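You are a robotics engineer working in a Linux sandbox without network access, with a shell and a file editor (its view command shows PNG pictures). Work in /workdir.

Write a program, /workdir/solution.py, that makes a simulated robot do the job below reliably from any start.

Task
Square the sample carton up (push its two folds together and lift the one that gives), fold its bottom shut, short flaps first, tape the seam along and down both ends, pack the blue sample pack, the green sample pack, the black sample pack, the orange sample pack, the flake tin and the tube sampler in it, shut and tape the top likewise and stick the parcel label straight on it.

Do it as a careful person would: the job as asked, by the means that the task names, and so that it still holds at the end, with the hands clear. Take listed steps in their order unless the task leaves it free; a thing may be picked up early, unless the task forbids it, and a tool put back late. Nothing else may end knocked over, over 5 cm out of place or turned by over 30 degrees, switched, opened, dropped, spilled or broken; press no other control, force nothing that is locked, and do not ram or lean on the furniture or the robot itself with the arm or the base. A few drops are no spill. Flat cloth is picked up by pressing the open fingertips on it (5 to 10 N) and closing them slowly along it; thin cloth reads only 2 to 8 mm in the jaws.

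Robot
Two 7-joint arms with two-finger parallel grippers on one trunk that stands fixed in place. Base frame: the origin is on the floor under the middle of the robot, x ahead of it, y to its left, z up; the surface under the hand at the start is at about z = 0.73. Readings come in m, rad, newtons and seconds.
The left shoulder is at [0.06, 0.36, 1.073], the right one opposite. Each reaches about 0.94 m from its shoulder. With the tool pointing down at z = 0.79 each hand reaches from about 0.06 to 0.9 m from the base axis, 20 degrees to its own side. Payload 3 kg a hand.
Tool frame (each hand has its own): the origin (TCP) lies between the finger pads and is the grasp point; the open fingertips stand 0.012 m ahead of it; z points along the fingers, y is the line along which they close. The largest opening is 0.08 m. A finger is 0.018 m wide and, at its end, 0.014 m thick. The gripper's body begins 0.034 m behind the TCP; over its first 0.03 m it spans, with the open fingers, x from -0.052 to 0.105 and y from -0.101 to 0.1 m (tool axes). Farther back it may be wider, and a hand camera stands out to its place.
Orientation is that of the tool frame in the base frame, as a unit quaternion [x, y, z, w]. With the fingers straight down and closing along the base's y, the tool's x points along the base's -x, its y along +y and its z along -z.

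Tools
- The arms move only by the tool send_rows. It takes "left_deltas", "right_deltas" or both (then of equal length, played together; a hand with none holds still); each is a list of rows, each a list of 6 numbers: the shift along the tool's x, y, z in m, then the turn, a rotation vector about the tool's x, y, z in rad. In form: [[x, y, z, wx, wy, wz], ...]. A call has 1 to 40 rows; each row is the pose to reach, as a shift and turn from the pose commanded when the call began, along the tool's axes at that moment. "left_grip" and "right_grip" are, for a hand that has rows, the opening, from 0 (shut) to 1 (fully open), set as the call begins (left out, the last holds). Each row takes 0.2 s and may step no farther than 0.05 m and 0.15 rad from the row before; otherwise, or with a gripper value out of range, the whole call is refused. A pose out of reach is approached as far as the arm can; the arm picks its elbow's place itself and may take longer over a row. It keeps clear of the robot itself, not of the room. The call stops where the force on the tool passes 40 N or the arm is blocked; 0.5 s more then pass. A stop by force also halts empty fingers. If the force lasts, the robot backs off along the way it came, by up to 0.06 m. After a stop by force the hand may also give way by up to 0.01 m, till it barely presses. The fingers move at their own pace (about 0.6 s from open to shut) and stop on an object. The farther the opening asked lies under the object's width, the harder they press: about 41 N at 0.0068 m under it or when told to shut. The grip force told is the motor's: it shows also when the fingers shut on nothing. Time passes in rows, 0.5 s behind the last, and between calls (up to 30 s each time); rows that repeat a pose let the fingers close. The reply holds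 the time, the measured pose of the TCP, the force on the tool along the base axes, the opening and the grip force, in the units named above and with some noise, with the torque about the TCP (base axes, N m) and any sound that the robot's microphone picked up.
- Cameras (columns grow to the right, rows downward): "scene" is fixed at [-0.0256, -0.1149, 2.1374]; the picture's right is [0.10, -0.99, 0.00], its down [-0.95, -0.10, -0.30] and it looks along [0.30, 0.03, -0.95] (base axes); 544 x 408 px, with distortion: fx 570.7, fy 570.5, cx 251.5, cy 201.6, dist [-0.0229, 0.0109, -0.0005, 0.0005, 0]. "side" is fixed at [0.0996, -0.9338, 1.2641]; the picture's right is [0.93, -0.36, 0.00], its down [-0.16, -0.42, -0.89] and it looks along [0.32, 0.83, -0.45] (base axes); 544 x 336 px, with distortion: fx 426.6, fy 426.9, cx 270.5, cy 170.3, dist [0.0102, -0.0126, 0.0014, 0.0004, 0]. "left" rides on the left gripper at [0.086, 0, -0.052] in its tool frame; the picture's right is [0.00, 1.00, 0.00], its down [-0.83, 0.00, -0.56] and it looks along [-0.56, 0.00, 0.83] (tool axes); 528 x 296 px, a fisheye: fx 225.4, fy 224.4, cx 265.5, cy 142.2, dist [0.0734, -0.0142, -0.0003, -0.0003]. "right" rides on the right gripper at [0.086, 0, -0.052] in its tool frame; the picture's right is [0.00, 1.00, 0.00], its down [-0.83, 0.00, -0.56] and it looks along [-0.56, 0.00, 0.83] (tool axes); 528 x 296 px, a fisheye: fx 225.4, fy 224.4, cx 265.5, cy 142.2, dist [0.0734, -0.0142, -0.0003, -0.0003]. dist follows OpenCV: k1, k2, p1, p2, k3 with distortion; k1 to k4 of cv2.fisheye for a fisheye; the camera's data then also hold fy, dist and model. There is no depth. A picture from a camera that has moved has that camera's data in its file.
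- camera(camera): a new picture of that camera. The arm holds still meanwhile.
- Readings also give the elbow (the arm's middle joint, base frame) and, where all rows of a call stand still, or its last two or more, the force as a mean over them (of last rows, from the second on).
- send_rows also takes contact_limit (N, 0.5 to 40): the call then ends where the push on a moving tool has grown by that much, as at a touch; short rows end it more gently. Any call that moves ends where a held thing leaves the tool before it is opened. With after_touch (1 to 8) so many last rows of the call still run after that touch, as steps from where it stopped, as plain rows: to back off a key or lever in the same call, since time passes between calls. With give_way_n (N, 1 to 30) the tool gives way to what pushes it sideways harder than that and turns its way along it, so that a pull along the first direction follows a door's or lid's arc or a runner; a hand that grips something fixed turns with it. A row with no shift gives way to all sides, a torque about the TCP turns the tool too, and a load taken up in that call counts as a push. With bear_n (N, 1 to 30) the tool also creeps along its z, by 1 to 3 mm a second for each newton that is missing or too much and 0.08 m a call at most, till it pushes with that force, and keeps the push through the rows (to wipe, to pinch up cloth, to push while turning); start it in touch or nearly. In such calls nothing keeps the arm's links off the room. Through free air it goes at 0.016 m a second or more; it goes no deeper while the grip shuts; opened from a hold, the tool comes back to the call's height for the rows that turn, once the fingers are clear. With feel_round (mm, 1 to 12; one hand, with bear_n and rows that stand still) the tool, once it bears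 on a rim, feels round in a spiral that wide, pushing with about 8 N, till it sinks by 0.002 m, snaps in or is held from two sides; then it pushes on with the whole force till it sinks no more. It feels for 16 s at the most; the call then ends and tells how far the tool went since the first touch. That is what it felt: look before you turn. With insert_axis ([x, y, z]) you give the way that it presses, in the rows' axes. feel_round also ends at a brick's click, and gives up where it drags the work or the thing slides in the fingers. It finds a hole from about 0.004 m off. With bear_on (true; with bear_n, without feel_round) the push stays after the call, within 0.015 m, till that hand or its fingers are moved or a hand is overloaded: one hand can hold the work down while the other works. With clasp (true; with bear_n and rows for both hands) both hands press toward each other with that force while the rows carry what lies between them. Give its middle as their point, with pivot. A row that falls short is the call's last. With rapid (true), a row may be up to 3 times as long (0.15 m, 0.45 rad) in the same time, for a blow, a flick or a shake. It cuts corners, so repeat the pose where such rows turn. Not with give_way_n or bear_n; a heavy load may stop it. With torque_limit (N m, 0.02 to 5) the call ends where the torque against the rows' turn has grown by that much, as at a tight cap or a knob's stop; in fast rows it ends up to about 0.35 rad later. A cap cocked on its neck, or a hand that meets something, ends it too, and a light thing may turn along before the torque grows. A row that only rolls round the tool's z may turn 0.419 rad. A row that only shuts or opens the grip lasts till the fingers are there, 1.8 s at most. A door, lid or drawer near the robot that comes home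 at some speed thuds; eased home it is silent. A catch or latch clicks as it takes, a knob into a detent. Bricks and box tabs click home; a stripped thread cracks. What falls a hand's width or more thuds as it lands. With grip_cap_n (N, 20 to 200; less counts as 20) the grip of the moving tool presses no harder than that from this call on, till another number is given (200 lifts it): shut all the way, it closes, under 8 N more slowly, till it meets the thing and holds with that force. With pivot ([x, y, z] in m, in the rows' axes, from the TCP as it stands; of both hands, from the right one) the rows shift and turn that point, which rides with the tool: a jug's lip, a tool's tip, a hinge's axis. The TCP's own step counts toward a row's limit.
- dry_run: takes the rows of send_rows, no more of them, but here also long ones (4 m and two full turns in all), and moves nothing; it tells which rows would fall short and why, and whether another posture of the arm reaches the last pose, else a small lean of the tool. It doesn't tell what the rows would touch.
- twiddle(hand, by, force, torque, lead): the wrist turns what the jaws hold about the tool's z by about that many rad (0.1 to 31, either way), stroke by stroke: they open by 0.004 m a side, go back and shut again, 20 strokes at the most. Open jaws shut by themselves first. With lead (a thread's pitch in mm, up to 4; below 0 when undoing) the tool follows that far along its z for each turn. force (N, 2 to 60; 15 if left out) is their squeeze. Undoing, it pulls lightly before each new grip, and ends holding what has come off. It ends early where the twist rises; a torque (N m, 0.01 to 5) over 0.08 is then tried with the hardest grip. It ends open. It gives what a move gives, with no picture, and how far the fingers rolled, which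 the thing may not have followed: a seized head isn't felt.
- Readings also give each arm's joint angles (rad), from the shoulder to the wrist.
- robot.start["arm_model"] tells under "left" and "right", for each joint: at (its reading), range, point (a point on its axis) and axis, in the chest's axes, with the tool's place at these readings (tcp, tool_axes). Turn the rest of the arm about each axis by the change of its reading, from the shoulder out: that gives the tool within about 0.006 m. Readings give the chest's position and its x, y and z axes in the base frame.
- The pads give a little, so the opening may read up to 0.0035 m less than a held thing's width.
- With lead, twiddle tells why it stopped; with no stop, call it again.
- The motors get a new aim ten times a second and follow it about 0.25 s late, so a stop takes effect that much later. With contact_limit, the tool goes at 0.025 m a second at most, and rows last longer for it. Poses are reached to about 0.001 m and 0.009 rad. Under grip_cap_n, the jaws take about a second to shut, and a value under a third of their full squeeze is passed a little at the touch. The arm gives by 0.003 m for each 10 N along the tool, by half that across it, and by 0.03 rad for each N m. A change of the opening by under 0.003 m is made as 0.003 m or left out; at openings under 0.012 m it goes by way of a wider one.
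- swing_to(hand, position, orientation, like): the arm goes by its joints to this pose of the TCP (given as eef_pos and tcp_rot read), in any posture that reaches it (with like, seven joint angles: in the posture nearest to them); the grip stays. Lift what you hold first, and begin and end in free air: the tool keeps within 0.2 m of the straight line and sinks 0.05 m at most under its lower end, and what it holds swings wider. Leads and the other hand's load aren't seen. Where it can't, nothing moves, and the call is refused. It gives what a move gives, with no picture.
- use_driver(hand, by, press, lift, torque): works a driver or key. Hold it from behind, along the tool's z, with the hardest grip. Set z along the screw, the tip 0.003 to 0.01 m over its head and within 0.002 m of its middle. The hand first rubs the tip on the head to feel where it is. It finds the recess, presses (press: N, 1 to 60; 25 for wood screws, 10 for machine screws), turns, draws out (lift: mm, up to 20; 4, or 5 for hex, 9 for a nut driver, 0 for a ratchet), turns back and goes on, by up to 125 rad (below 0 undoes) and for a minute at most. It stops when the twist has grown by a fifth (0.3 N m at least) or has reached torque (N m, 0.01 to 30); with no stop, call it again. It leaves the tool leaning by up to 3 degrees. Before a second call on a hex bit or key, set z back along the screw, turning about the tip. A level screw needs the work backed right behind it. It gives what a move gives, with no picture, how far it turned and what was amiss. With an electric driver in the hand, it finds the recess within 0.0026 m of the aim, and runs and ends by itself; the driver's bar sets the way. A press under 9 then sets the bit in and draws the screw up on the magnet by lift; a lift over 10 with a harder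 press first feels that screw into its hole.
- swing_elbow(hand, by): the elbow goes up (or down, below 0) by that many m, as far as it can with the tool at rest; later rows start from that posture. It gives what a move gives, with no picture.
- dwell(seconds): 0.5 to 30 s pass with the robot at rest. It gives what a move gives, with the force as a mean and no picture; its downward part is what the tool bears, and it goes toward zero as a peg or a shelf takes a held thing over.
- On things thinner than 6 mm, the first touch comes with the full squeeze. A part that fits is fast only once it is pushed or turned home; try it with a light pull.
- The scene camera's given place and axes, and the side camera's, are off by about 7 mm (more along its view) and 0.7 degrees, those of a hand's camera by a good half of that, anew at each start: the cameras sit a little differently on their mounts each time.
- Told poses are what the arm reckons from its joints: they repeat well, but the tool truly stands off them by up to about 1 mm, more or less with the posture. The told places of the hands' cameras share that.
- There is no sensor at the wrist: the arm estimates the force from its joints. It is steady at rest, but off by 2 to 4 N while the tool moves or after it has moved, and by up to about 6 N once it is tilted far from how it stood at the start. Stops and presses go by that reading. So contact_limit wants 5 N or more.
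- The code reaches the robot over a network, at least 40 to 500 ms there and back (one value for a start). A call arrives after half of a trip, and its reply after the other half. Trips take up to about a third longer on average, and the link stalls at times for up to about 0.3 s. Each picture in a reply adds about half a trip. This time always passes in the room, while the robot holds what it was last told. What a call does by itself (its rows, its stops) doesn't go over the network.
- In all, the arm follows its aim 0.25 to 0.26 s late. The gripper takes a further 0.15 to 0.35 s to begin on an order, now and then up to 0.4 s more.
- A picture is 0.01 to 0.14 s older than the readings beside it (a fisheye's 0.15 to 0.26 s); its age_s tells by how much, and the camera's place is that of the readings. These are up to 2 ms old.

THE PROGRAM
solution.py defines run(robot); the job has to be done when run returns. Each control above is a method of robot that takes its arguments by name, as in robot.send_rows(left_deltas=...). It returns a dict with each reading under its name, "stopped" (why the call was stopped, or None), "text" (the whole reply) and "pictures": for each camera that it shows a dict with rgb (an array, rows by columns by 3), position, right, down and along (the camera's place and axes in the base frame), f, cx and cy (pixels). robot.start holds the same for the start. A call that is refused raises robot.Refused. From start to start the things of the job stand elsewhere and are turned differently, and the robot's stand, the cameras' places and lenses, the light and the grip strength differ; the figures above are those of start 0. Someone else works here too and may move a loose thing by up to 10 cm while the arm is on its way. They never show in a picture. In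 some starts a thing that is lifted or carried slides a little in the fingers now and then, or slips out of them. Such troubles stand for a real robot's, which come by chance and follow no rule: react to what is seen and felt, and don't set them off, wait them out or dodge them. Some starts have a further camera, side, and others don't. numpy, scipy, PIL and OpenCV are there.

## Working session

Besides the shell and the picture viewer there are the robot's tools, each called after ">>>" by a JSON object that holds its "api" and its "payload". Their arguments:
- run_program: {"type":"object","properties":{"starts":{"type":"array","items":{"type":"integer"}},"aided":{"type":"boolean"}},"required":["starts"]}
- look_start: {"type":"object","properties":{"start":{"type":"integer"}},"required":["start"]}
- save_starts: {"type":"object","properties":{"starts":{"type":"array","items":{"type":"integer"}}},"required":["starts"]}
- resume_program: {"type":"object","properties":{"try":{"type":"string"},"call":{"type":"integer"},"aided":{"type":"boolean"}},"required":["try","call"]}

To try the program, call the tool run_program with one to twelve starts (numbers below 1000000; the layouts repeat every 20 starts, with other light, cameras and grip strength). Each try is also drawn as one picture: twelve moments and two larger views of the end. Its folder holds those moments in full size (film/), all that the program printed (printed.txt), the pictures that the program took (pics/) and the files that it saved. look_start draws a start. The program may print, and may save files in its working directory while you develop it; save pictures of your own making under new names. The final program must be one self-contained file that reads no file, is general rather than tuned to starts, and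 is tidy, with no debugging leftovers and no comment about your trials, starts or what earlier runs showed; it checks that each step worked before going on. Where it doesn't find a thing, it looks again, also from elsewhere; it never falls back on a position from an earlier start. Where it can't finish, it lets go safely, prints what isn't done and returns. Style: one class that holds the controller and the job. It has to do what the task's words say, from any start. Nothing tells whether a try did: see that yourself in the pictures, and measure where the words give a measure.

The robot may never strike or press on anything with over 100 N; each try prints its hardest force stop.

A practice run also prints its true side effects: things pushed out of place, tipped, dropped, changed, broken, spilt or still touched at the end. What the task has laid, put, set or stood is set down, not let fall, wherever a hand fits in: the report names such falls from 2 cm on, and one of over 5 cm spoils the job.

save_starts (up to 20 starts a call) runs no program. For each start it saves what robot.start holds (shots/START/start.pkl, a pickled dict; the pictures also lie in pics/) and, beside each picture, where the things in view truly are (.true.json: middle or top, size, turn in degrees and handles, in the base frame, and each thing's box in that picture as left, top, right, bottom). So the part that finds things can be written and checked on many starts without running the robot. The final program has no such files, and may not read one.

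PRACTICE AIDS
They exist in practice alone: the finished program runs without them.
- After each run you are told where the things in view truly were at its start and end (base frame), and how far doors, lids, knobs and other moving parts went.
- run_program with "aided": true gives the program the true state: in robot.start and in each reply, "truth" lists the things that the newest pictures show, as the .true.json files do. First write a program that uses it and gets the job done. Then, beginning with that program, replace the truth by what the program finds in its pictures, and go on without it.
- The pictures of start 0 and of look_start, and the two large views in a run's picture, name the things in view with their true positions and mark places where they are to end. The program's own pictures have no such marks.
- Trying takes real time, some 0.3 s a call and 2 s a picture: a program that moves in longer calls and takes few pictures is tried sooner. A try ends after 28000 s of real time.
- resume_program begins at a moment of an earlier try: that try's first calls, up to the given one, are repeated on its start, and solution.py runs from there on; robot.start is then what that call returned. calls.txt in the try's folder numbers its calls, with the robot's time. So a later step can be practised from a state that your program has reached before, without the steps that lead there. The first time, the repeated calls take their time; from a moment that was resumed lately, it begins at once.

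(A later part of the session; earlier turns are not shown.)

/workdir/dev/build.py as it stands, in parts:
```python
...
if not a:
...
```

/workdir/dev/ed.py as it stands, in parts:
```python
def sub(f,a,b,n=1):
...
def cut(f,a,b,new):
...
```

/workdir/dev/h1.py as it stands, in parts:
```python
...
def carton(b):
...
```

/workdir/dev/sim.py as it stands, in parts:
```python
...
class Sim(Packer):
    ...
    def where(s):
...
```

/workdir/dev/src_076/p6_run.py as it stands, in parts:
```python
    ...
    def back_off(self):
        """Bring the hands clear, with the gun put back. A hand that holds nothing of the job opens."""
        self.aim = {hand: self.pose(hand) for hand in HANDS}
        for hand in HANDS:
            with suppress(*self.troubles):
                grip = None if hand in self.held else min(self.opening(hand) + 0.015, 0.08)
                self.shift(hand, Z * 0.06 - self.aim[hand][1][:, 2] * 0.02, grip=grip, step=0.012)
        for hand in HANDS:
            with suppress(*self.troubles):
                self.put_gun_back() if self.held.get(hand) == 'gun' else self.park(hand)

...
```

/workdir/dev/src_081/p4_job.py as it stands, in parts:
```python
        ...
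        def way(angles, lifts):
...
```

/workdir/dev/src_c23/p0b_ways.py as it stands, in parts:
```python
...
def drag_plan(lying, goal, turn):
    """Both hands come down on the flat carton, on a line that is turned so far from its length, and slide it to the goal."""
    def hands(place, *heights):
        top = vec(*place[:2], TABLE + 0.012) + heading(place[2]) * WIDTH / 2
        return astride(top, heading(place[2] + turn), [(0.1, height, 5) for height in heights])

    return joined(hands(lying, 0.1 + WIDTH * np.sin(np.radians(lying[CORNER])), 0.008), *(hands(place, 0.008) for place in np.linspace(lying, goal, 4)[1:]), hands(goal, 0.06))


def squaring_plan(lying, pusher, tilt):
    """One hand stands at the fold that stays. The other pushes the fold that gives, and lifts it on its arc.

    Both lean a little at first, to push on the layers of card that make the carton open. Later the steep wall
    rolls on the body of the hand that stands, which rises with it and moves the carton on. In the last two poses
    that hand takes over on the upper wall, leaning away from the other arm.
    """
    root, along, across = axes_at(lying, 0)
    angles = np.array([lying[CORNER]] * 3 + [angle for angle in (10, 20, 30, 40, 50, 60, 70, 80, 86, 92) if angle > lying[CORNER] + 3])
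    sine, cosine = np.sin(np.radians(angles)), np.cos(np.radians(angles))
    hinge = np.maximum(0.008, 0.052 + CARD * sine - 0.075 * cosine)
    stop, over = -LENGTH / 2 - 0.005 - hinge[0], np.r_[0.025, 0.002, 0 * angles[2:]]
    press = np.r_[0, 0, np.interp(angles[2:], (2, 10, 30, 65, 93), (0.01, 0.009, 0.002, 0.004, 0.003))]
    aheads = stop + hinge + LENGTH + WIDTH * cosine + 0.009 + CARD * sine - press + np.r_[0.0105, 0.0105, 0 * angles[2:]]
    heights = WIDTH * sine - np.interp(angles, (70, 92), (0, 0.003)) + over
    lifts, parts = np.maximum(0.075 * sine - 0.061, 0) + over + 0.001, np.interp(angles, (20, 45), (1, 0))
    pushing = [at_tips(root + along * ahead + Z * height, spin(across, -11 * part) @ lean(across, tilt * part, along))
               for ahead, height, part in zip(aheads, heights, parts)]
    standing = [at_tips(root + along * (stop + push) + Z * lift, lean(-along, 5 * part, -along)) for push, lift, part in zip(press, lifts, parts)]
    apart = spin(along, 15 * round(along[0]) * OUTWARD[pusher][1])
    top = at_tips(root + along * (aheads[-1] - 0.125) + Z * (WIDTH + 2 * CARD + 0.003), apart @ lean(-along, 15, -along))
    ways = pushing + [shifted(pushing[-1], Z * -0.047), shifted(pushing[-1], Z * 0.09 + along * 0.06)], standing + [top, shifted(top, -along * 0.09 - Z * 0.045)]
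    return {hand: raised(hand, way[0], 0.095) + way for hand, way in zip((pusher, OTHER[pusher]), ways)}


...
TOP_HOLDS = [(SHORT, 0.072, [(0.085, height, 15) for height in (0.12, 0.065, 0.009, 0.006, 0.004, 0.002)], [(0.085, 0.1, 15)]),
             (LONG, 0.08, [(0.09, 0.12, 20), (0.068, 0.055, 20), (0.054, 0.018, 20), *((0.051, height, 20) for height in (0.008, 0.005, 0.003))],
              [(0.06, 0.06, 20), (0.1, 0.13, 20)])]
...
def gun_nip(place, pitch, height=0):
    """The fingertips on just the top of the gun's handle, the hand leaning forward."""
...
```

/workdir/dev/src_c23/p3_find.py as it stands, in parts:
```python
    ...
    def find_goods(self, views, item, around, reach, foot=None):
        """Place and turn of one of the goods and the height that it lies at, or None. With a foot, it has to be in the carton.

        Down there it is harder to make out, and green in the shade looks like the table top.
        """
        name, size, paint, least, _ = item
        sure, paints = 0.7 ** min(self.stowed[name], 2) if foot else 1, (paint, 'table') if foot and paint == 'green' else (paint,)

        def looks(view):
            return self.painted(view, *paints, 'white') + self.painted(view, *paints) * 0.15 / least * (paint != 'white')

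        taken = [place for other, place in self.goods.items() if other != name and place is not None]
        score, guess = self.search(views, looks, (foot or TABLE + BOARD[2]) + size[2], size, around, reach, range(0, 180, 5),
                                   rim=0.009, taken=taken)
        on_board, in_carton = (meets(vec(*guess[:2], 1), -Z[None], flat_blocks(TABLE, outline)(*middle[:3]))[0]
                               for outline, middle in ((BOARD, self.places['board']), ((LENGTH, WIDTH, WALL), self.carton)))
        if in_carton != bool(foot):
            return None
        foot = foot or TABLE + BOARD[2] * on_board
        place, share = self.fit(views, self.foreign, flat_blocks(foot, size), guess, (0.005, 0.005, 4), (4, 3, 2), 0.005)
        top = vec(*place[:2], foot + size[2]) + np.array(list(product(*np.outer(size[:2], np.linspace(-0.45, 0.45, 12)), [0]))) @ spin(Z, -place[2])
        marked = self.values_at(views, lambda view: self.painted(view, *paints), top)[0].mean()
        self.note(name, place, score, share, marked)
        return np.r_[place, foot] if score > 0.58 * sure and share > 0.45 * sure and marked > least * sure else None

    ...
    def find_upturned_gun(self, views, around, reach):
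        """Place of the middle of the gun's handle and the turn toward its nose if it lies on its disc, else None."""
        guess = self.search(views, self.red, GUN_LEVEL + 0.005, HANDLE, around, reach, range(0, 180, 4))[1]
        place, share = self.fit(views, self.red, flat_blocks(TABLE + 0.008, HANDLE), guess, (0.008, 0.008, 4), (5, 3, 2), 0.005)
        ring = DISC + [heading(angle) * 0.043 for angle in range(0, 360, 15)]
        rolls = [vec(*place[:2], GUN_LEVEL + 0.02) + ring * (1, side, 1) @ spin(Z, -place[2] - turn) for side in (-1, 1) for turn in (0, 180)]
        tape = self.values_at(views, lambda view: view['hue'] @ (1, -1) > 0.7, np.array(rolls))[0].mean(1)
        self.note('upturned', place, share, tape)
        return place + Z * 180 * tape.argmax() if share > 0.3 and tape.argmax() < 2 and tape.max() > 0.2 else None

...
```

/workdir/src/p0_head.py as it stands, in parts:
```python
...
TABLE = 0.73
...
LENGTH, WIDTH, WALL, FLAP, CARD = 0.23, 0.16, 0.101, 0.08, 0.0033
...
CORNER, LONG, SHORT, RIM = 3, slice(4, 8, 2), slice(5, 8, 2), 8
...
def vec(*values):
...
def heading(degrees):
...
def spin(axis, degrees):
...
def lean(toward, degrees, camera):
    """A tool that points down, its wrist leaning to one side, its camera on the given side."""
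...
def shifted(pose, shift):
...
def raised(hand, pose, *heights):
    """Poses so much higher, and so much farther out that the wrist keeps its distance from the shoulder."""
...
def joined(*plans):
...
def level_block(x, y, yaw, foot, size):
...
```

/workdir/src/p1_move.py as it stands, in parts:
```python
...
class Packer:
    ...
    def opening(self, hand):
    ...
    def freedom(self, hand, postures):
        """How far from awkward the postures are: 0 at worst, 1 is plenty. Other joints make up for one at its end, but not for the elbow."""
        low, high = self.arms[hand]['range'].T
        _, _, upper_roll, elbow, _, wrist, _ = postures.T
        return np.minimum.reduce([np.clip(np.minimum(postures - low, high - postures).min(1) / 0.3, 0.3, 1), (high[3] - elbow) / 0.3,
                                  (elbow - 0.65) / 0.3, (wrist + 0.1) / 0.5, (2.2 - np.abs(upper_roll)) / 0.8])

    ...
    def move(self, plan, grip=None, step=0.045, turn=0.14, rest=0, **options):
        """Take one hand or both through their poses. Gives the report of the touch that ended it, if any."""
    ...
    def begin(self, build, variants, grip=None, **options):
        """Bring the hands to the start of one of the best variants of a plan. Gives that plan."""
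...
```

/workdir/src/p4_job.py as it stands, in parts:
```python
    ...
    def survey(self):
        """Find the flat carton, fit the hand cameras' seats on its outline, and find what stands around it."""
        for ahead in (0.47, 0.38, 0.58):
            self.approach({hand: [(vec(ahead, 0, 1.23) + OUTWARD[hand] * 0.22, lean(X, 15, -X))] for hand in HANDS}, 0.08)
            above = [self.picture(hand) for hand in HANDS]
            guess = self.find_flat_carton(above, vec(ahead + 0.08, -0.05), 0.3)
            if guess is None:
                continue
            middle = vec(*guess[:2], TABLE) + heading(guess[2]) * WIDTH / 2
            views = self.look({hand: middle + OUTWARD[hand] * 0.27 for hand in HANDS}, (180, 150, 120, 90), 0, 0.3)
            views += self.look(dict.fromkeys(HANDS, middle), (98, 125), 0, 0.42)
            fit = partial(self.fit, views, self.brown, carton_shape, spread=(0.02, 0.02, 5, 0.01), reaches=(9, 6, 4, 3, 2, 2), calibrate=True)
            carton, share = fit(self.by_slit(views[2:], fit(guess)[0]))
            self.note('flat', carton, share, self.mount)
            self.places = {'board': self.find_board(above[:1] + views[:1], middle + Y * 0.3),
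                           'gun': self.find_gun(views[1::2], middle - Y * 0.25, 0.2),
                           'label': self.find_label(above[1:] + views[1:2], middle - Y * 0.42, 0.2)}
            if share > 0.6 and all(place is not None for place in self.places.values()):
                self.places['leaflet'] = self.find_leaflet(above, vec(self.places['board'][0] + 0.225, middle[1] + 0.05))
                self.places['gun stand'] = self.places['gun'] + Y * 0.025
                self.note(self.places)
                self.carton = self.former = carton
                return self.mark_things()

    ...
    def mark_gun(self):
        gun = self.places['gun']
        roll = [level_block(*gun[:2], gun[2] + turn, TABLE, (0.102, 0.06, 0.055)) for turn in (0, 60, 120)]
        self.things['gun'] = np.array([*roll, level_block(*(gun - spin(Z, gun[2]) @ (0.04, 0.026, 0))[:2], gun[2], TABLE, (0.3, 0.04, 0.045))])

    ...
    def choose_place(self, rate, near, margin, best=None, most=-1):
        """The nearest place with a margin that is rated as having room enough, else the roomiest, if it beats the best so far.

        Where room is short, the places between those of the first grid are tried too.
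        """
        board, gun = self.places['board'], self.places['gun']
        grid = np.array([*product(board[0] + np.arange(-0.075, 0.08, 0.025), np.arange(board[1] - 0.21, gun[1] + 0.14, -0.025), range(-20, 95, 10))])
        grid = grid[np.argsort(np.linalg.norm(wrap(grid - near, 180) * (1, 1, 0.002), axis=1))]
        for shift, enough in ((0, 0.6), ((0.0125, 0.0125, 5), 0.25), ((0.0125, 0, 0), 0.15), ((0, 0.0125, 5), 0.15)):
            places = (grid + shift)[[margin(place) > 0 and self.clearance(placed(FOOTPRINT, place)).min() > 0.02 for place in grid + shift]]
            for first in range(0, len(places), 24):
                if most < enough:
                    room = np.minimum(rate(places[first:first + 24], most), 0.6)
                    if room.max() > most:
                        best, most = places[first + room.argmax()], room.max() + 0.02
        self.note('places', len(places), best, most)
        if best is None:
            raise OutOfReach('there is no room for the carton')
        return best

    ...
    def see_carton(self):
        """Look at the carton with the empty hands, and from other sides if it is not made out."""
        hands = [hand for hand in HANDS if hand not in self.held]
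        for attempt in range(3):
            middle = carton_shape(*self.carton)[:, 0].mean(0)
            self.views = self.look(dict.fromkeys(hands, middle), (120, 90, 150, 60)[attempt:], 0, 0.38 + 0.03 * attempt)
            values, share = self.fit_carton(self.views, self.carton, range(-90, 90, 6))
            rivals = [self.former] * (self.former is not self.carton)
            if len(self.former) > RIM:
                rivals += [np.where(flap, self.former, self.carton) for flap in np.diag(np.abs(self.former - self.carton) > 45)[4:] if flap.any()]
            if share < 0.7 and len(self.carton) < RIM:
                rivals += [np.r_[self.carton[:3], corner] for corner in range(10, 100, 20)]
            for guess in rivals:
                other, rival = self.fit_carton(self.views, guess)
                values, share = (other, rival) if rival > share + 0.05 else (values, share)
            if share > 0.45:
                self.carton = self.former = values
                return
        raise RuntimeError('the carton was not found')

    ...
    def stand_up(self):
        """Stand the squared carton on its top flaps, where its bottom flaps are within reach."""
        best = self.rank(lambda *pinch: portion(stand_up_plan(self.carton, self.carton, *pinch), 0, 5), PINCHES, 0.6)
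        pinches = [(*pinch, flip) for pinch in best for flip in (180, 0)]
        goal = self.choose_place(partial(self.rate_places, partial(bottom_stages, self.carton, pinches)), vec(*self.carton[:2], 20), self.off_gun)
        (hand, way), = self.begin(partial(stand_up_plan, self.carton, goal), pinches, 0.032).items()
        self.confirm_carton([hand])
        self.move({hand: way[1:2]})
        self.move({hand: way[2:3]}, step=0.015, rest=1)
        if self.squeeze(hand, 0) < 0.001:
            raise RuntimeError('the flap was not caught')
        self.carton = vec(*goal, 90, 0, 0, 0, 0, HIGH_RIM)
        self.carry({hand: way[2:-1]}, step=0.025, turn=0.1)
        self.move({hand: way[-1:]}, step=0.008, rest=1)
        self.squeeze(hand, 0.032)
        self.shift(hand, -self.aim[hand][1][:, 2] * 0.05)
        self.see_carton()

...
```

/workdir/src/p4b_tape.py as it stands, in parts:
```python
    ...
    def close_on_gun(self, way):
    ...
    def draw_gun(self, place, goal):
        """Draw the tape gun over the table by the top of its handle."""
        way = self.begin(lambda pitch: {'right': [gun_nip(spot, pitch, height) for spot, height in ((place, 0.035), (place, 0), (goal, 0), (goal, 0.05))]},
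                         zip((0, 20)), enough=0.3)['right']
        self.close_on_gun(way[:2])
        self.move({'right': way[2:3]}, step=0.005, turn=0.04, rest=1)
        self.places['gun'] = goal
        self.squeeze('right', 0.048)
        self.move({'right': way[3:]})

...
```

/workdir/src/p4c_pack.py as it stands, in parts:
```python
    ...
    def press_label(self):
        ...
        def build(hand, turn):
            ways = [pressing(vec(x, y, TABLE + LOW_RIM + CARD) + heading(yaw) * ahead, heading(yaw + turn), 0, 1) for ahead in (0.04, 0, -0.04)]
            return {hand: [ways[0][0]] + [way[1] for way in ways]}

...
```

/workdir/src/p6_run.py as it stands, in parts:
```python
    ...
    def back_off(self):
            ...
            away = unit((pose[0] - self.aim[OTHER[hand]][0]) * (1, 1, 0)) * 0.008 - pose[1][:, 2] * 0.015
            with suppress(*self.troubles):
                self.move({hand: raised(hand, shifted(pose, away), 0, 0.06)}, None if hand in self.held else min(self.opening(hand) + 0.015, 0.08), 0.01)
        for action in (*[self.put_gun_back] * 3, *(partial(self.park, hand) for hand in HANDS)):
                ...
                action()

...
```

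```bash
cd /workdir; cat > /tmp/e3.py <<'EOF'
exec(open('/workdir/dev/ed.py').read())
sub('p0b_ways', "    return joined(hands(lying, 0.1 + WIDTH * np.sin(np.radians(lying[CORNER])), 0.008), *(hands(place, 0.008) for place in np.linspace(lying, goal, 4)[1:]), hands(goal, 0.06))",
"    return joined(hands(lying, 0.1 + WIDTH * np.sin(np.radians(lying[CORNER])), 0.008),\n                  *(hands(place, 0.008) for place in np.linspace(lying, goal, 4)[1:]), hands(goal, 0.06))")
sub('p0b_ways', "lean(-along, 5 * part, -along)) for push, lift", "lean(-along, 5 * part, -along))\n                for push, lift")
sub('p0b_ways', "    ways = pushing + [shifted(pushing[-1], Z * -0.047), shifted(pushing[-1], Z * 0.09 + along * 0.06)], standing + [top, shifted(top, -along * 0.09 - Z * 0.045)]",
"    ways = (pushing + [shifted(pushing[-1], Z * -0.047), shifted(pushing[-1], Z * 0.09 + along * 0.06)],\n            standing + [top, shifted(top, -along * 0.09 - Z * 0.045)])")
sub('p0b_ways', "(0.054, 0.018, 20), *((0.051, height, 20) for height in (0.008, 0.005, 0.003))],", "(0.054, 0.018, 20), *product([0.051], (0.008, 0.005, 0.003), [20])],")
sub('p1_move', '"""How far from awkward the postures are: 0 at worst, 1 is plenty. Other joints make up for one at its end, but not for the elbow."""',
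 '"""How far from awkward the postures are, from 0 to 1. Other joints make up for one at its end, but not for the elbow."""')
sub('p3_find', "        top = vec(*place[:2], foot + size[2]) + np.array(list(product(*np.outer(size[:2], np.linspace(-0.45, 0.45, 12)), [0]))) @ spin(Z, -place[2])",
"        spots = np.array(list(product(*np.outer(size[:2], np.linspace(-0.45, 0.45, 12)), [0])))\n        top = vec(*place[:2], foot + size[2]) + spots @ spin(Z, -place[2])")
sub('p3_find', "@ spin(Z, -place[2] - turn) for side in", "@ spin(Z, -place[2] - turn)\n                 for side in")
sub('p4_job', "carton_shape, spread=(0.02, 0.02, 5, 0.01), reaches", "carton_shape,\n                          spread=(0.02, 0.02, 5, 0.01), reaches")
sub('p4_job', "        self.things['gun'] = np.array([*roll, level_block(*(gun - spin(Z, gun[2]) @ (0.04, 0.026, 0))[:2], gun[2], TABLE, (0.3, 0.04, 0.045))])",
"        body = level_block(*(gun - spin(Z, gun[2]) @ (0.04, 0.026, 0))[:2], gun[2], TABLE, (0.3, 0.04, 0.045))\n        self.things['gun'] = np.array([*roll, body])")
sub('p4_job', "gun[1] + 0.14, -0.025), range(-20, 95, 10))])", "gun[1] + 0.14, -0.025),\n                                  range(-20, 95, 10))])")
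sub('p4_job', "                rivals += [np.where(flap, self.former, self.carton) for flap in np.diag(np.abs(self.former - self.carton) > 45)[4:] if flap.any()]",
"                flaps = np.diag(np.abs(self.former - self.carton) > 45)[4:]\n                rivals += [np.where(flap, self.former, self.carton) for flap in flaps if flap.any()]")
sub('p4_job', "        goal = self.choose_place(partial(self.rate_places, partial(bottom_stages, self.carton, pinches)), vec(*self.carton[:2], 20), self.off_gun)",
"        stages = partial(bottom_stages, self.carton, pinches)\n        goal = self.choose_place(partial(self.rate_places, stages), vec(*self.carton[:2], 20), self.off_gun)")
cut('p4b_tape', "        way = self.begin(lambda pitch: {'right': [gun_nip(", "        self.close_on_gun(way[:2])",
"        stops = ((place, 0.035), (place, 0), (goal, 0), (goal, 0.05))\n        way = self.begin(lambda pitch: {'right': [gun_nip(spot, pitch, height) for spot, height in stops]}, zip((0, 20)), enough=0.3)['right']\n")
sub('p4b_tape', "for spot, height in stops]}, zip((0, 20)), enough=0.3)['right']", "for spot, height in stops]},\n                         zip((0, 20)), enough=0.3)['right']")
sub('p4c_pack', "heading(yaw + turn), 0, 1) for ahead in", "heading(yaw + turn), 0, 1)\n                    for ahead in")
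sub('p6_run', "            with suppress(*self.troubles):\n                self.move({hand: raised(hand, shifted(pose, away), 0, 0.06)}, None if hand in self.held else min(self.opening(hand) + 0.015, 0.08), 0.01)",
"            grip = None if hand in self.held else min(self.opening(hand) + 0.015, 0.08)\n            with suppress(*self.troubles):\n                self.move({hand: raised(hand, shifted(pose, away), 0, 0.06)}, grip, 0.01)")
EOF
python3 /tmp/e3.py; awk 'length>140 {print FILENAME":"FNR": "$0}' src/*.py; sed -n '/^def back_off\|def back_off/,/def let_go/p' src/p6_run.py | head -12; grep -n "product(\[0.051\]" src/*; cat dev/sim.py | head -60; (timeout 170 python3 dev/sim.py 13 > /tmp/s13.txt 2>&1 &) ; timeout 170 python3 dev/sim.py 15; cat /tmp/s13.txt
```

```text
    def back_off(self):
        """Bring the hands clear, one after the other lest they lift the carton, and put the gun back. An idle hand opens."""
        self.aim = {hand: self.pose(hand) for hand in HANDS}
        for hand, pose in list(self.aim.items()):
            away = unit((pose[0] - self.aim[OTHER[hand]][0]) * (1, 1, 0)) * 0.008 - pose[1][:, 2] * 0.015
            grip = None if hand in self.held else min(self.opening(hand) + 0.015, 0.08)
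            with suppress(*self.troubles):
                self.move({hand: raised(hand, shifted(pose, away), 0, 0.06)}, grip, 0.01)
        for action in (*[self.put_gun_back] * 3, *(partial(self.park, hand) for hand in HANDS)):
            with suppress(*self.troubles):
                action()

src/p0b_ways.py:78:             (LONG, 0.08, [(0.09, 0.12, 20), (0.068, 0.055, 20), (0.054, 0.018, 20), *product([0.051], (0.008, 0.005, 0.003), [20])],
# offline kinematic stand-in: python3 dev/sim.py [-v] [-s a-b] layout...   (layouts >= 100 are random)
import sys,pickle,os,time
os.environ['OMP_NUM_THREADS']=os.environ['OPENBLAS_NUM_THREADS']='1'
exec(compile(''.join(open('/workdir/src/'+f).read() for f in sorted(os.listdir('/workdir/src')) if f.endswith('.py')),'src','exec'))
np.set_printoptions(precision=3,suppress=True,linewidth=220)
NAMES=['g0','g1','g2']+['h%d'%i for i in range(len(HAND_BALLS)-3)]+['a%d'%i for i in range(len(ARM_BALLS))]+['upper','elbow']
L=pickle.load(open('/workdir/dev/L.pkl','rb'))
def layout(k):
    if k<100: return L[k%20]['carton'].copy(),{n:v.copy() for n,v in L[k%20]['places'].items()}
    r=np.random.default_rng(k); u=r.uniform
    x,y=u(0.38,0.65),u(-0.05,0.12); b=vec(x+u(-0.01,0.01),y+u(0.245,0.265),u(-4,4))
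    grip=vec(max(x+u(-0.09,0.02),0.305),y+u(-0.39,-0.355),0); gy=u(-10,10); disc=grip+spin(Z,gy)@(DISC-(0.044,0,0))
    c=vec(x+u(-0.02,0.04),y,-90+u(-13,15),2)
    if k%10==4: c=vec(x+0.08,y-0.12,-180+u(-5,5),2)
    return c,dict(board=b,gun=vec(*disc[:2],gy),label=vec(x+u(0,0.05),min(y+u(-0.535,-0.505),grip[1]-0.13),u(-7,5)),leaflet=vec(b[0]+u(0.21,0.245),y+u(-0.05,0.11),u(-10,12)))
class Refused(Exception): pass
class Bot:
    Refused=Refused
    def __init__(s,k): s.start=pickle.load(open(f'/workdir/shots/{k%20}/start.pkl','rb'))
class Sim(Packer):
    verbose=False
    def setup(s,k):
        s.true_carton,s.true=layout(k); s.q={h:s.joints(h) for h in HANDS}; s.cmd={h:s.pose(h) for h in HANDS}; s.worst={}; s.events=[]; s.secs=0
        b=s.true['board']; R=spin(Z,wrap(b[2],180))
        s.true_goods={n[0]:np.r_[(vec(*b[:2],0)+R@(dx,dy,0))[:2],yaw+wrap(b[2],180),TABLE+BOARD[2]] for n,(dx,dy,yaw) in zip(GOODS,((-0.131,-0.052,90),(-0.043,-0.052,90),(0.045,-0.052,90),(0.133,-0.052,90),(-0.08,0.07,0),(0.07,0.07,0)))}
    def where(s):
        f,n=sys._getframe(1),[]
        while f and f.f_code.co_name not in('attempt','main'):
            if f.f_code.co_name not in('move','shift','<listcomp>','call','check','where','note','rank','<lambda>','<dictcomp>','set'): n.append(f.f_code.co_name)
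            f=f.f_back
        return '<'.join(n[:3])
    def note(s,*it):
        if it[0]=='rank' and s.where().split('<')[0]!='best' and it[2][0]<0.25: s.events.append('rank %.2f %s'%(it[2][0],s.where()))
        if it[0]=='pitch': s.events.append('pitch %.0f %.0f'%it[1:])
        if it[0]=='places': s.events.append('%s %s %.2f'%('place' if it[3]>0.35 else 'LOW place',it[2],it[3])) if it[3]<0.63 else 0
        if it[0]=='TROUBLE': s.events.append('TROUBLE %s'%it[2])
        if s.verbose: print('    ',*it)
    def check(s):
        b={h:s.balls(h,s.q[h][None])[0] for h in HANDS}
        g=np.linalg.norm(b['left'][:,None]-b['right'][None],axis=2)-s.radii('right')-s.radii('left')[:,None]; i,j=np.unravel_index(g.argmin(),g.shape)
        found=[('arms',g.min(),NAMES[i]+'-'+NAMES[j])]
        for h in HANDS:
            lo,hi=s.arms[h]['range'].T; sl=np.minimum(s.q[h]-lo,hi-s.q[h]); sl[[0,1,2,4,5,6]]=1; found.append(('joint',sl.min()/10,h[0]+str(sl.argmin()+1)))
            things=s.things
            for n,bl in things.items():
                s.things={n:bl}; g=s.clearance(b[h])-s.radii(h); s.things=things
                if n=='table' or (n=='gun' and h=='right' and 'gun' in s.where()): g=g[6:]*0+1 if n=='gun' else np.r_[1,1,1,g[3:]]
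                found.append(('thing',g.min(),h[0]+NAMES[g.argmin()]+'-'+n))
        found.append(('thing',(np.linalg.norm((b['right'][:3]-SHOULDERS['right'])[:,:2],axis=1)-SHOULDER_GIRTH-s.radii('right')[:3]).min(),'own shoulder'))
        for kind,v,t in found:
            if v<s.worst.get(kind,(9,))[0]: s.worst[kind]=(v,t,s.where())
    def set(s,h,q):
        s.q[h]=q; at,R,_,_=s.forward(h,q[None])
        s.reading.update({h+'_joint angles':q,h+'_eef_pos':at[0],h+'_tcp_rot':Rotation.from_matrix(R[0]).as_quat()})
    def ik(s,h,p,a,q):
        lo,hi=s.arms[h]['range'].T
        for _ in range(25):
            at,R,pts,lines=s.forward(h,q[None]); e=np.r_[p-at[0],0.3*rotvec(a@R[0].T)]
            if np.linalg.norm(e)<2e-4: break
            J=np.c_[np.cross(lines[0],at[0]-pts[0]),0.3*lines[0]].T
## 15 ok cpu 53 slides 5
  6: pitch 17 17
  17: pitch 17 17
  18: HELD swing r
```

```bash
cd /workdir && python3 dev/build.py && python3 -m py_compile solution.py && wc -l solution.py && cp -r src dev/src_c24 && cp solution.py dev/solution_c24a.py && tail -30 solution.py
```

```text
2082 solution.py
        """Do a step till it has worked. After a trouble, back off and look at the carton anew."""
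        for _ in range(8):
            troubled = False
            try:
                if 'gun' in self.held.values():
                    self.put_gun_back()
                step()
            except self.troubles as trouble:
                print(f'Trouble in {name}: {trouble}')
                troubled = True
                self.back_off()
            with suppress(*self.troubles):
                if troubled and self.carton is not None:
                    self.see_carton()
                if worked():
                    return True
        return False

    def run(self):
        steps = self.steps()
        while steps and self.attempt(*steps[0]):
            del steps[0]
        with suppress(*self.troubles):
            self.let_go()
        self.back_off()
        print('Not done: ' + ', '.join(name for name, *_ in steps) if steps else 'The parcel is packed, taped and labelled.')


def run(robot):
    Packer(robot).run()
```

>>> {"api": "run_program", "payload": {"starts": [201,202,203,206,207,210,211,213,214,215,217,219], "aided": false}}

```text
start 201: the program ran to its end; ended at 1645 s after 652 calls; force stops 0; side effects: none; picture: runs/091_start201/film.png
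truly, at the start (base frame, m): sample carton middle [0.449, 0.003, 0.732], turned -93.0 degrees; sample pack middle [0.306, 0.204, 0.752], turned 0.0 degrees; sample carton inside top [0.405, 0.005, 0.813], turned -93.0 degrees; sample pack middle [0.394, 0.203, 0.752], turned 0.0 degrees; sample pack middle [0.482, 0.203, 0.752], turned 0.0 degrees; sample pack middle [0.57, 0.203, 0.752], turned 0.0 degrees; flake tin middle [0.358, 0.326, 0.753], turned -90.0 degrees; tube sampler middle [0.508, 0.325, 0.757], turned -90.0 degrees; parcel label middle [0.391, -0.509, 0.805], turned -98.0 degrees; sample carton back wall middle [0.441, -0.157, 0.741], turned to 178.0 degrees (shut 90.0, open 0.0); sample carton back top flap middle [0.533, -0.161, 0.741], turned to 0.0 degrees (shut 90.0, open 0.0); sample carton front top flap middle [0.54, -0.002, 0.732], turned to 0.0 degrees (shut 90.0, open 0.0); sample carton left wall middle [0.451, 0.038, 0.738], turned to 2.0 degrees (shut 90.0, open 0.0); sample carton left top flap middle [0.538, 0.033, 0.738], turned to 0.0 degrees (shut 90.0, open 0.0); sample carton back bottom flap middle [0.35, -0.152, 0.741], turned to 0.0 degrees (shut 90.0, open 0.0); sample carton front bottom flap middle [0.358, 0.007, 0.732], turned to 0.0 degrees (shut 90.0, open 0.0)
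truly, at the end (base frame, m): sample carton middle [0.393, -0.051, 0.782], turned 176.0 degrees; sample pack middle [0.444, 0.03, 0.749], turned -5.0 degrees; sample carton inside top [0.4, 0.031, 0.738], turned 176.0 degrees; sample pack middle [0.359, 0.035, 0.749], turned -4.0 degrees; sample pack middle [0.45, 0.03, 0.772], turned -3.0 degrees; sample pack middle [0.355, 0.038, 0.772], turned -4.0 degrees; flake tin middle [0.441, 0.026, 0.795], turned 176.0 degrees; tube sampler middle [0.359, 0.034, 0.799], turned 175.0 degrees; parcel label middle [0.394, -0.004, 0.835], turned 85.0 degrees; label feeder middle [0.416, -0.512, 0.767], turned -98.0 degrees; red tape gun middle [0.464, -0.326, 0.759], turned 6.0 degrees; muslin middle [0.613, 0.49, 0.752], its own corners [[0.62, 0.526, 0.731], [0.713, 0.522, 0.75], [0.549, 0.49, 0.772], [0.479, 0.506, 0.735]], 20% lying open; sample board middle [0.438, 0.255, 0.735], turned -90.0 degrees
truly, parts that move: sample carton back wall turns from 90 (shut) to 0 (open) degrees: 178 at the start, 45 to 178 on the way, 90.8 at the end; sample carton back top flap turns from 90 (shut) to 0 (open) degrees: 0 at the start, -102.1 to 90.3 on the way, 90.1 at the end; sample carton front top flap turns from 90 (shut) to 0 (open) degrees: 0 at the start, -103.2 to 90.9 on the way, 90.1 at the end; sample carton left wall turns from 90 (shut) to 0 (open) degrees: 2 at the start, 2 to 135 on the way, 89.2 at the end; sample carton left top flap turns from 90 (shut) to 0 (open) degrees: 0 at the start, -97.7 to 105.8 on the way, 89.8 at the end; sample carton back bottom flap turns from 90 (shut) to 0 (open) degrees: 0 at the start, -103.6 to 90.3 on the way, 90 at the end; sample carton front bottom flap turns from 90 (shut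) to 0 (open) degrees: 0 at the start, -104 to 90.3 on the way, 90 at the end; sample carton left bottom flap turns from 90 (shut) to 0 (open) degrees: 0 at the start, 0 to 134.7 on the way, 89.7 at the end
Trouble in taping the bottom: a pose was out of reach
The parcel is packed, taped and labelled.

start 202: the program ran to its end; ended at 2109 s after 840 calls; force stops 2, the hardest at 40 N; side effects: none; picture: runs/091_start202/film.png
truly, at the start (base frame, m): sample carton middle [0.38, 0.0, 0.732], turned -90.0 degrees; sample pack middle [0.266, 0.194, 0.752], turned 2.0 degrees; sample carton inside top [0.335, 0.0, 0.813], turned -90.0 degrees; sample pack middle [0.354, 0.197, 0.752], turned 2.0 degrees; sample pack middle [0.442, 0.201, 0.752], turned 2.0 degrees; sample pack middle [0.53, 0.204, 0.752], turned 2.0 degrees; flake tin middle [0.313, 0.318, 0.753], turned -88.0 degrees; tube sampler middle [0.463, 0.324, 0.757], turned -88.0 degrees; parcel label middle [0.447, -0.512, 0.805], turned -93.0 degrees; sample board middle [0.396, 0.251, 0.735], turned -88.0 degrees; sample carton back top flap middle [0.471, -0.16, 0.741], turned to 0.0 degrees (shut 90.0, open 0.0); sample carton left top flap middle [0.467, 0.035, 0.738], turned to 0.0 degrees (shut 90.0, open 0.0); sample carton left wall middle [0.38, 0.035, 0.738], turned to 2.0 degrees (shut 90.0, open 0.0); muslin middle [0.563, 0.49, 0.752], its own corners [[0.57, 0.526, 0.731], [0.663, 0.522, 0.75], [0.499, 0.49, 0.772], [0.429, 0.506, 0.735]], 20% lying open; sample carton back wall middle [0.38, -0.16, 0.741], turned to 178.0 degrees (shut 90.0, open 0.0); red tape gun middle [0.388, -0.342, 0.759], turned 3.0 degrees
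truly, at the end (base frame, m): sample carton middle [0.398, -0.053, 0.782], turned 175.0 degrees; sample pack middle [0.467, 0.021, 0.749], turned -4.0 degrees; sample carton inside top [0.405, 0.028, 0.738], turned 175.0 degrees; sample pack middle [0.364, 0.034, 0.749], turned -5.0 degrees; sample pack middle [0.455, 0.025, 0.772], turned -4.0 degrees; sample pack middle [0.363, 0.035, 0.772], turned -5.0 degrees; flake tin middle [0.448, 0.029, 0.795], turned 175.0 degrees; tube sampler middle [0.365, 0.032, 0.799], turned 175.0 degrees; parcel label middle [0.399, -0.01, 0.835], turned 85.0 degrees; label feeder middle [0.473, -0.514, 0.767], turned -93.0 degrees; muslin middle [0.563, 0.49, 0.752], its own corners [[0.57, 0.526, 0.731], [0.663, 0.522, 0.75], [0.499, 0.49, 0.772], [0.429, 0.506, 0.735]], 20% lying open; red tape gun middle [0.414, -0.327, 0.759], turned 4.0 degrees; filter flannel middle [0.675, -0.453, 0.75], its own corners [[0.663, -0.458, 0.731], [0.598, -0.54, 0.74], [0.628, -0.541, 0.771], [0.797, -0.391, 0.731]], 26% lying open; sample board middle [0.395, 0.252, 0.735], turned -88.0 degrees
truly, parts that move: sample carton back top flap turns from 90 (shut) to 0 (open) degrees: 0 at the start, -102.8 to 90.3 on the way, 90 at the end; sample carton left top flap turns from 90 (shut) to 0 (open) degrees: 0 at the start, -97.7 to 105.8 on the way, 89.8 at the end; sample carton left wall turns from 90 (shut) to 0 (open) degrees: 2 at the start, 2 to 135 on the way, 89.7 at the end; sample carton back wall turns from 90 (shut) to 0 (open) degrees: 178 at the start, 45 to 178 on the way, 90.3 at the end; sample carton left bottom flap turns from 90 (shut) to 0 (open) degrees: 0 at the start, 0 to 134.1 on the way, 89.7 at the end; sample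 carton right wall turns from 90 (shut) to 0 (open) degrees: 2 at the start, 2 to 135 on the way, 89.7 at the end; sample carton right bottom flap turns from 90 (shut) to 0 (open) degrees: -0 at the start, -0.1 to 134.1 on the way, 89.7 at the end; sample carton back bottom flap turns from 90 (shut) to 0 (open) degrees: 0 at the start, -104.1 to 90.3 on the way, 90 at the end
Trouble in squaring the carton up: stopped in row 7 (right hand): the force on the tool passed its limit at 40 N (the readings are from after the stop); the commanded pose is now the measured one
Trouble in taping the bottom: the carton did not come within reach
Trouble in taping the bottom: the carton did not come within reach
Trouble in taping the bottom: a pose was out of reach
Trouble in shutting the top: stopped in row 25 (left hand): the force on the tool passed its limit at 40 N (the readings are from after the stop); the commanded pose is now the measured one
The parcel is packed, taped and labelled.

start 203: the program ran to its end; ended at 1166 s after 520 calls; force stops 0; side effects: none; picture: runs/091_start203/film.png
truly, at the start (base frame, m): sample carton middle [0.492, 0.034, 0.732], turned -91.0 degrees; sample pack middle [0.345, 0.264, 0.752], turned -3.0 degrees; sample carton inside top [0.447, 0.034, 0.813], turned -91.0 degrees; sample pack middle [0.433, 0.26, 0.752], turned -3.0 degrees; sample pack middle [0.521, 0.256, 0.752], turned -3.0 degrees; sample pack middle [0.609, 0.252, 0.752], turned -3.0 degrees; flake tin middle [0.403, 0.383, 0.753], turned -93.0 degrees; tube sampler middle [0.552, 0.376, 0.757], turned -93.0 degrees; parcel label middle [0.504, -0.466, 0.805], turned -87.0 degrees; sample carton back top flap middle [0.582, -0.127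, 0.741], turned to 0.0 degrees (shut 90.0, open 0.0); sample board middle [0.479, 0.31, 0.735], turned -93.0 degrees; carton leaflet middle [0.828, 0.098, 0.863], turned -97.0 degrees; sample carton back wall middle [0.491, -0.126, 0.741], turned to 178.0 degrees (shut 90.0, open 0.0); sample carton front top flap middle [0.583, 0.033, 0.732], turned to 0.0 degrees (shut 90.0, open 0.0); red tape gun middle [0.495, -0.306, 0.759], turned 2.0 degrees; sample carton left top flap middle [0.58, 0.068, 0.738], turned to 0.0 degrees (shut 90.0, open 0.0)
truly, at the end (base frame, m): sample carton middle [0.52, 0.078, 0.782], turned -10.0 degrees; sample pack middle [0.558, -0.01, 0.749], turned -10.0 degrees; sample carton inside top [0.506, -0.002, 0.738], turned -10.0 degrees; sample pack middle [0.468, 0.006, 0.748], turned -10.0 degrees; sample pack middle [0.558, -0.011, 0.772], turned -10.0 degrees; sample pack middle [0.464, 0.004, 0.772], turned -10.0 degrees; flake tin middle [0.548, -0.006, 0.795], turned 171.0 degrees; tube sampler middle [0.466, 0.006, 0.799], turned 171.0 degrees; parcel label middle [0.497, -0.036, 0.835], turned 80.0 degrees; label feeder middle [0.53, -0.465, 0.767], turned -87.0 degrees; red tape gun middle [0.492, -0.292, 0.759], turned 3.0 degrees; sample board middle [0.479, 0.31, 0.735], turned -93.0 degrees; muslin middle [0.663, 0.54, 0.752], its own corners [[0.67, 0.576, 0.731], [0.763, 0.572, 0.75], [0.599, 0.54, 0.772], [0.529, 0.556, 0.735]], 20% lying open
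truly, parts that move: sample carton back top flap turns from 90 (shut) to 0 (open) degrees: 0 at the start, -102.5 to 90.8 on the way, 90.1 at the end; sample carton back wall turns from 90 (shut) to 0 (open) degrees: 178 at the start, 45 to 178 on the way, 90.2 at the end; sample carton front top flap turns from 90 (shut) to 0 (open) degrees: 0 at the start, -101.5 to 90.3 on the way, 90.1 at the end; sample carton left top flap turns from 90 (shut) to 0 (open) degrees: 0 at the start, -99.2 to 98.2 on the way, 89.9 at the end; sample carton left bottom flap turns from 90 (shut) to 0 (open) degrees: 0 at the start, 0 to 133.9 on the way, 89.7 at the end; sample carton left wall turns from 90 (shut) to 0 (open) degrees: 2 at the start, 2 to 135 on the way, 89.8 at the end; sample carton right wall turns from 90 (shut) to 0 (open) degrees: 2 at the start, 2 to 135 on the way, 89.8 at the end; sample carton right bottom flap turns from 90 (shut) to 0 (open) degrees: -0 at the start, -0 to 133.6 on the way, 89.7 at the end
Trouble in taping the top: stopped in row 15 (right hand): the held thing left the tool; the commanded pose is now the measured one
The parcel is packed, taped and labelled.

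start 206: the program ran to its end; ended at 1140 s after 504 calls; force stops 0; side effects: none; picture: runs/091_start206/film.png
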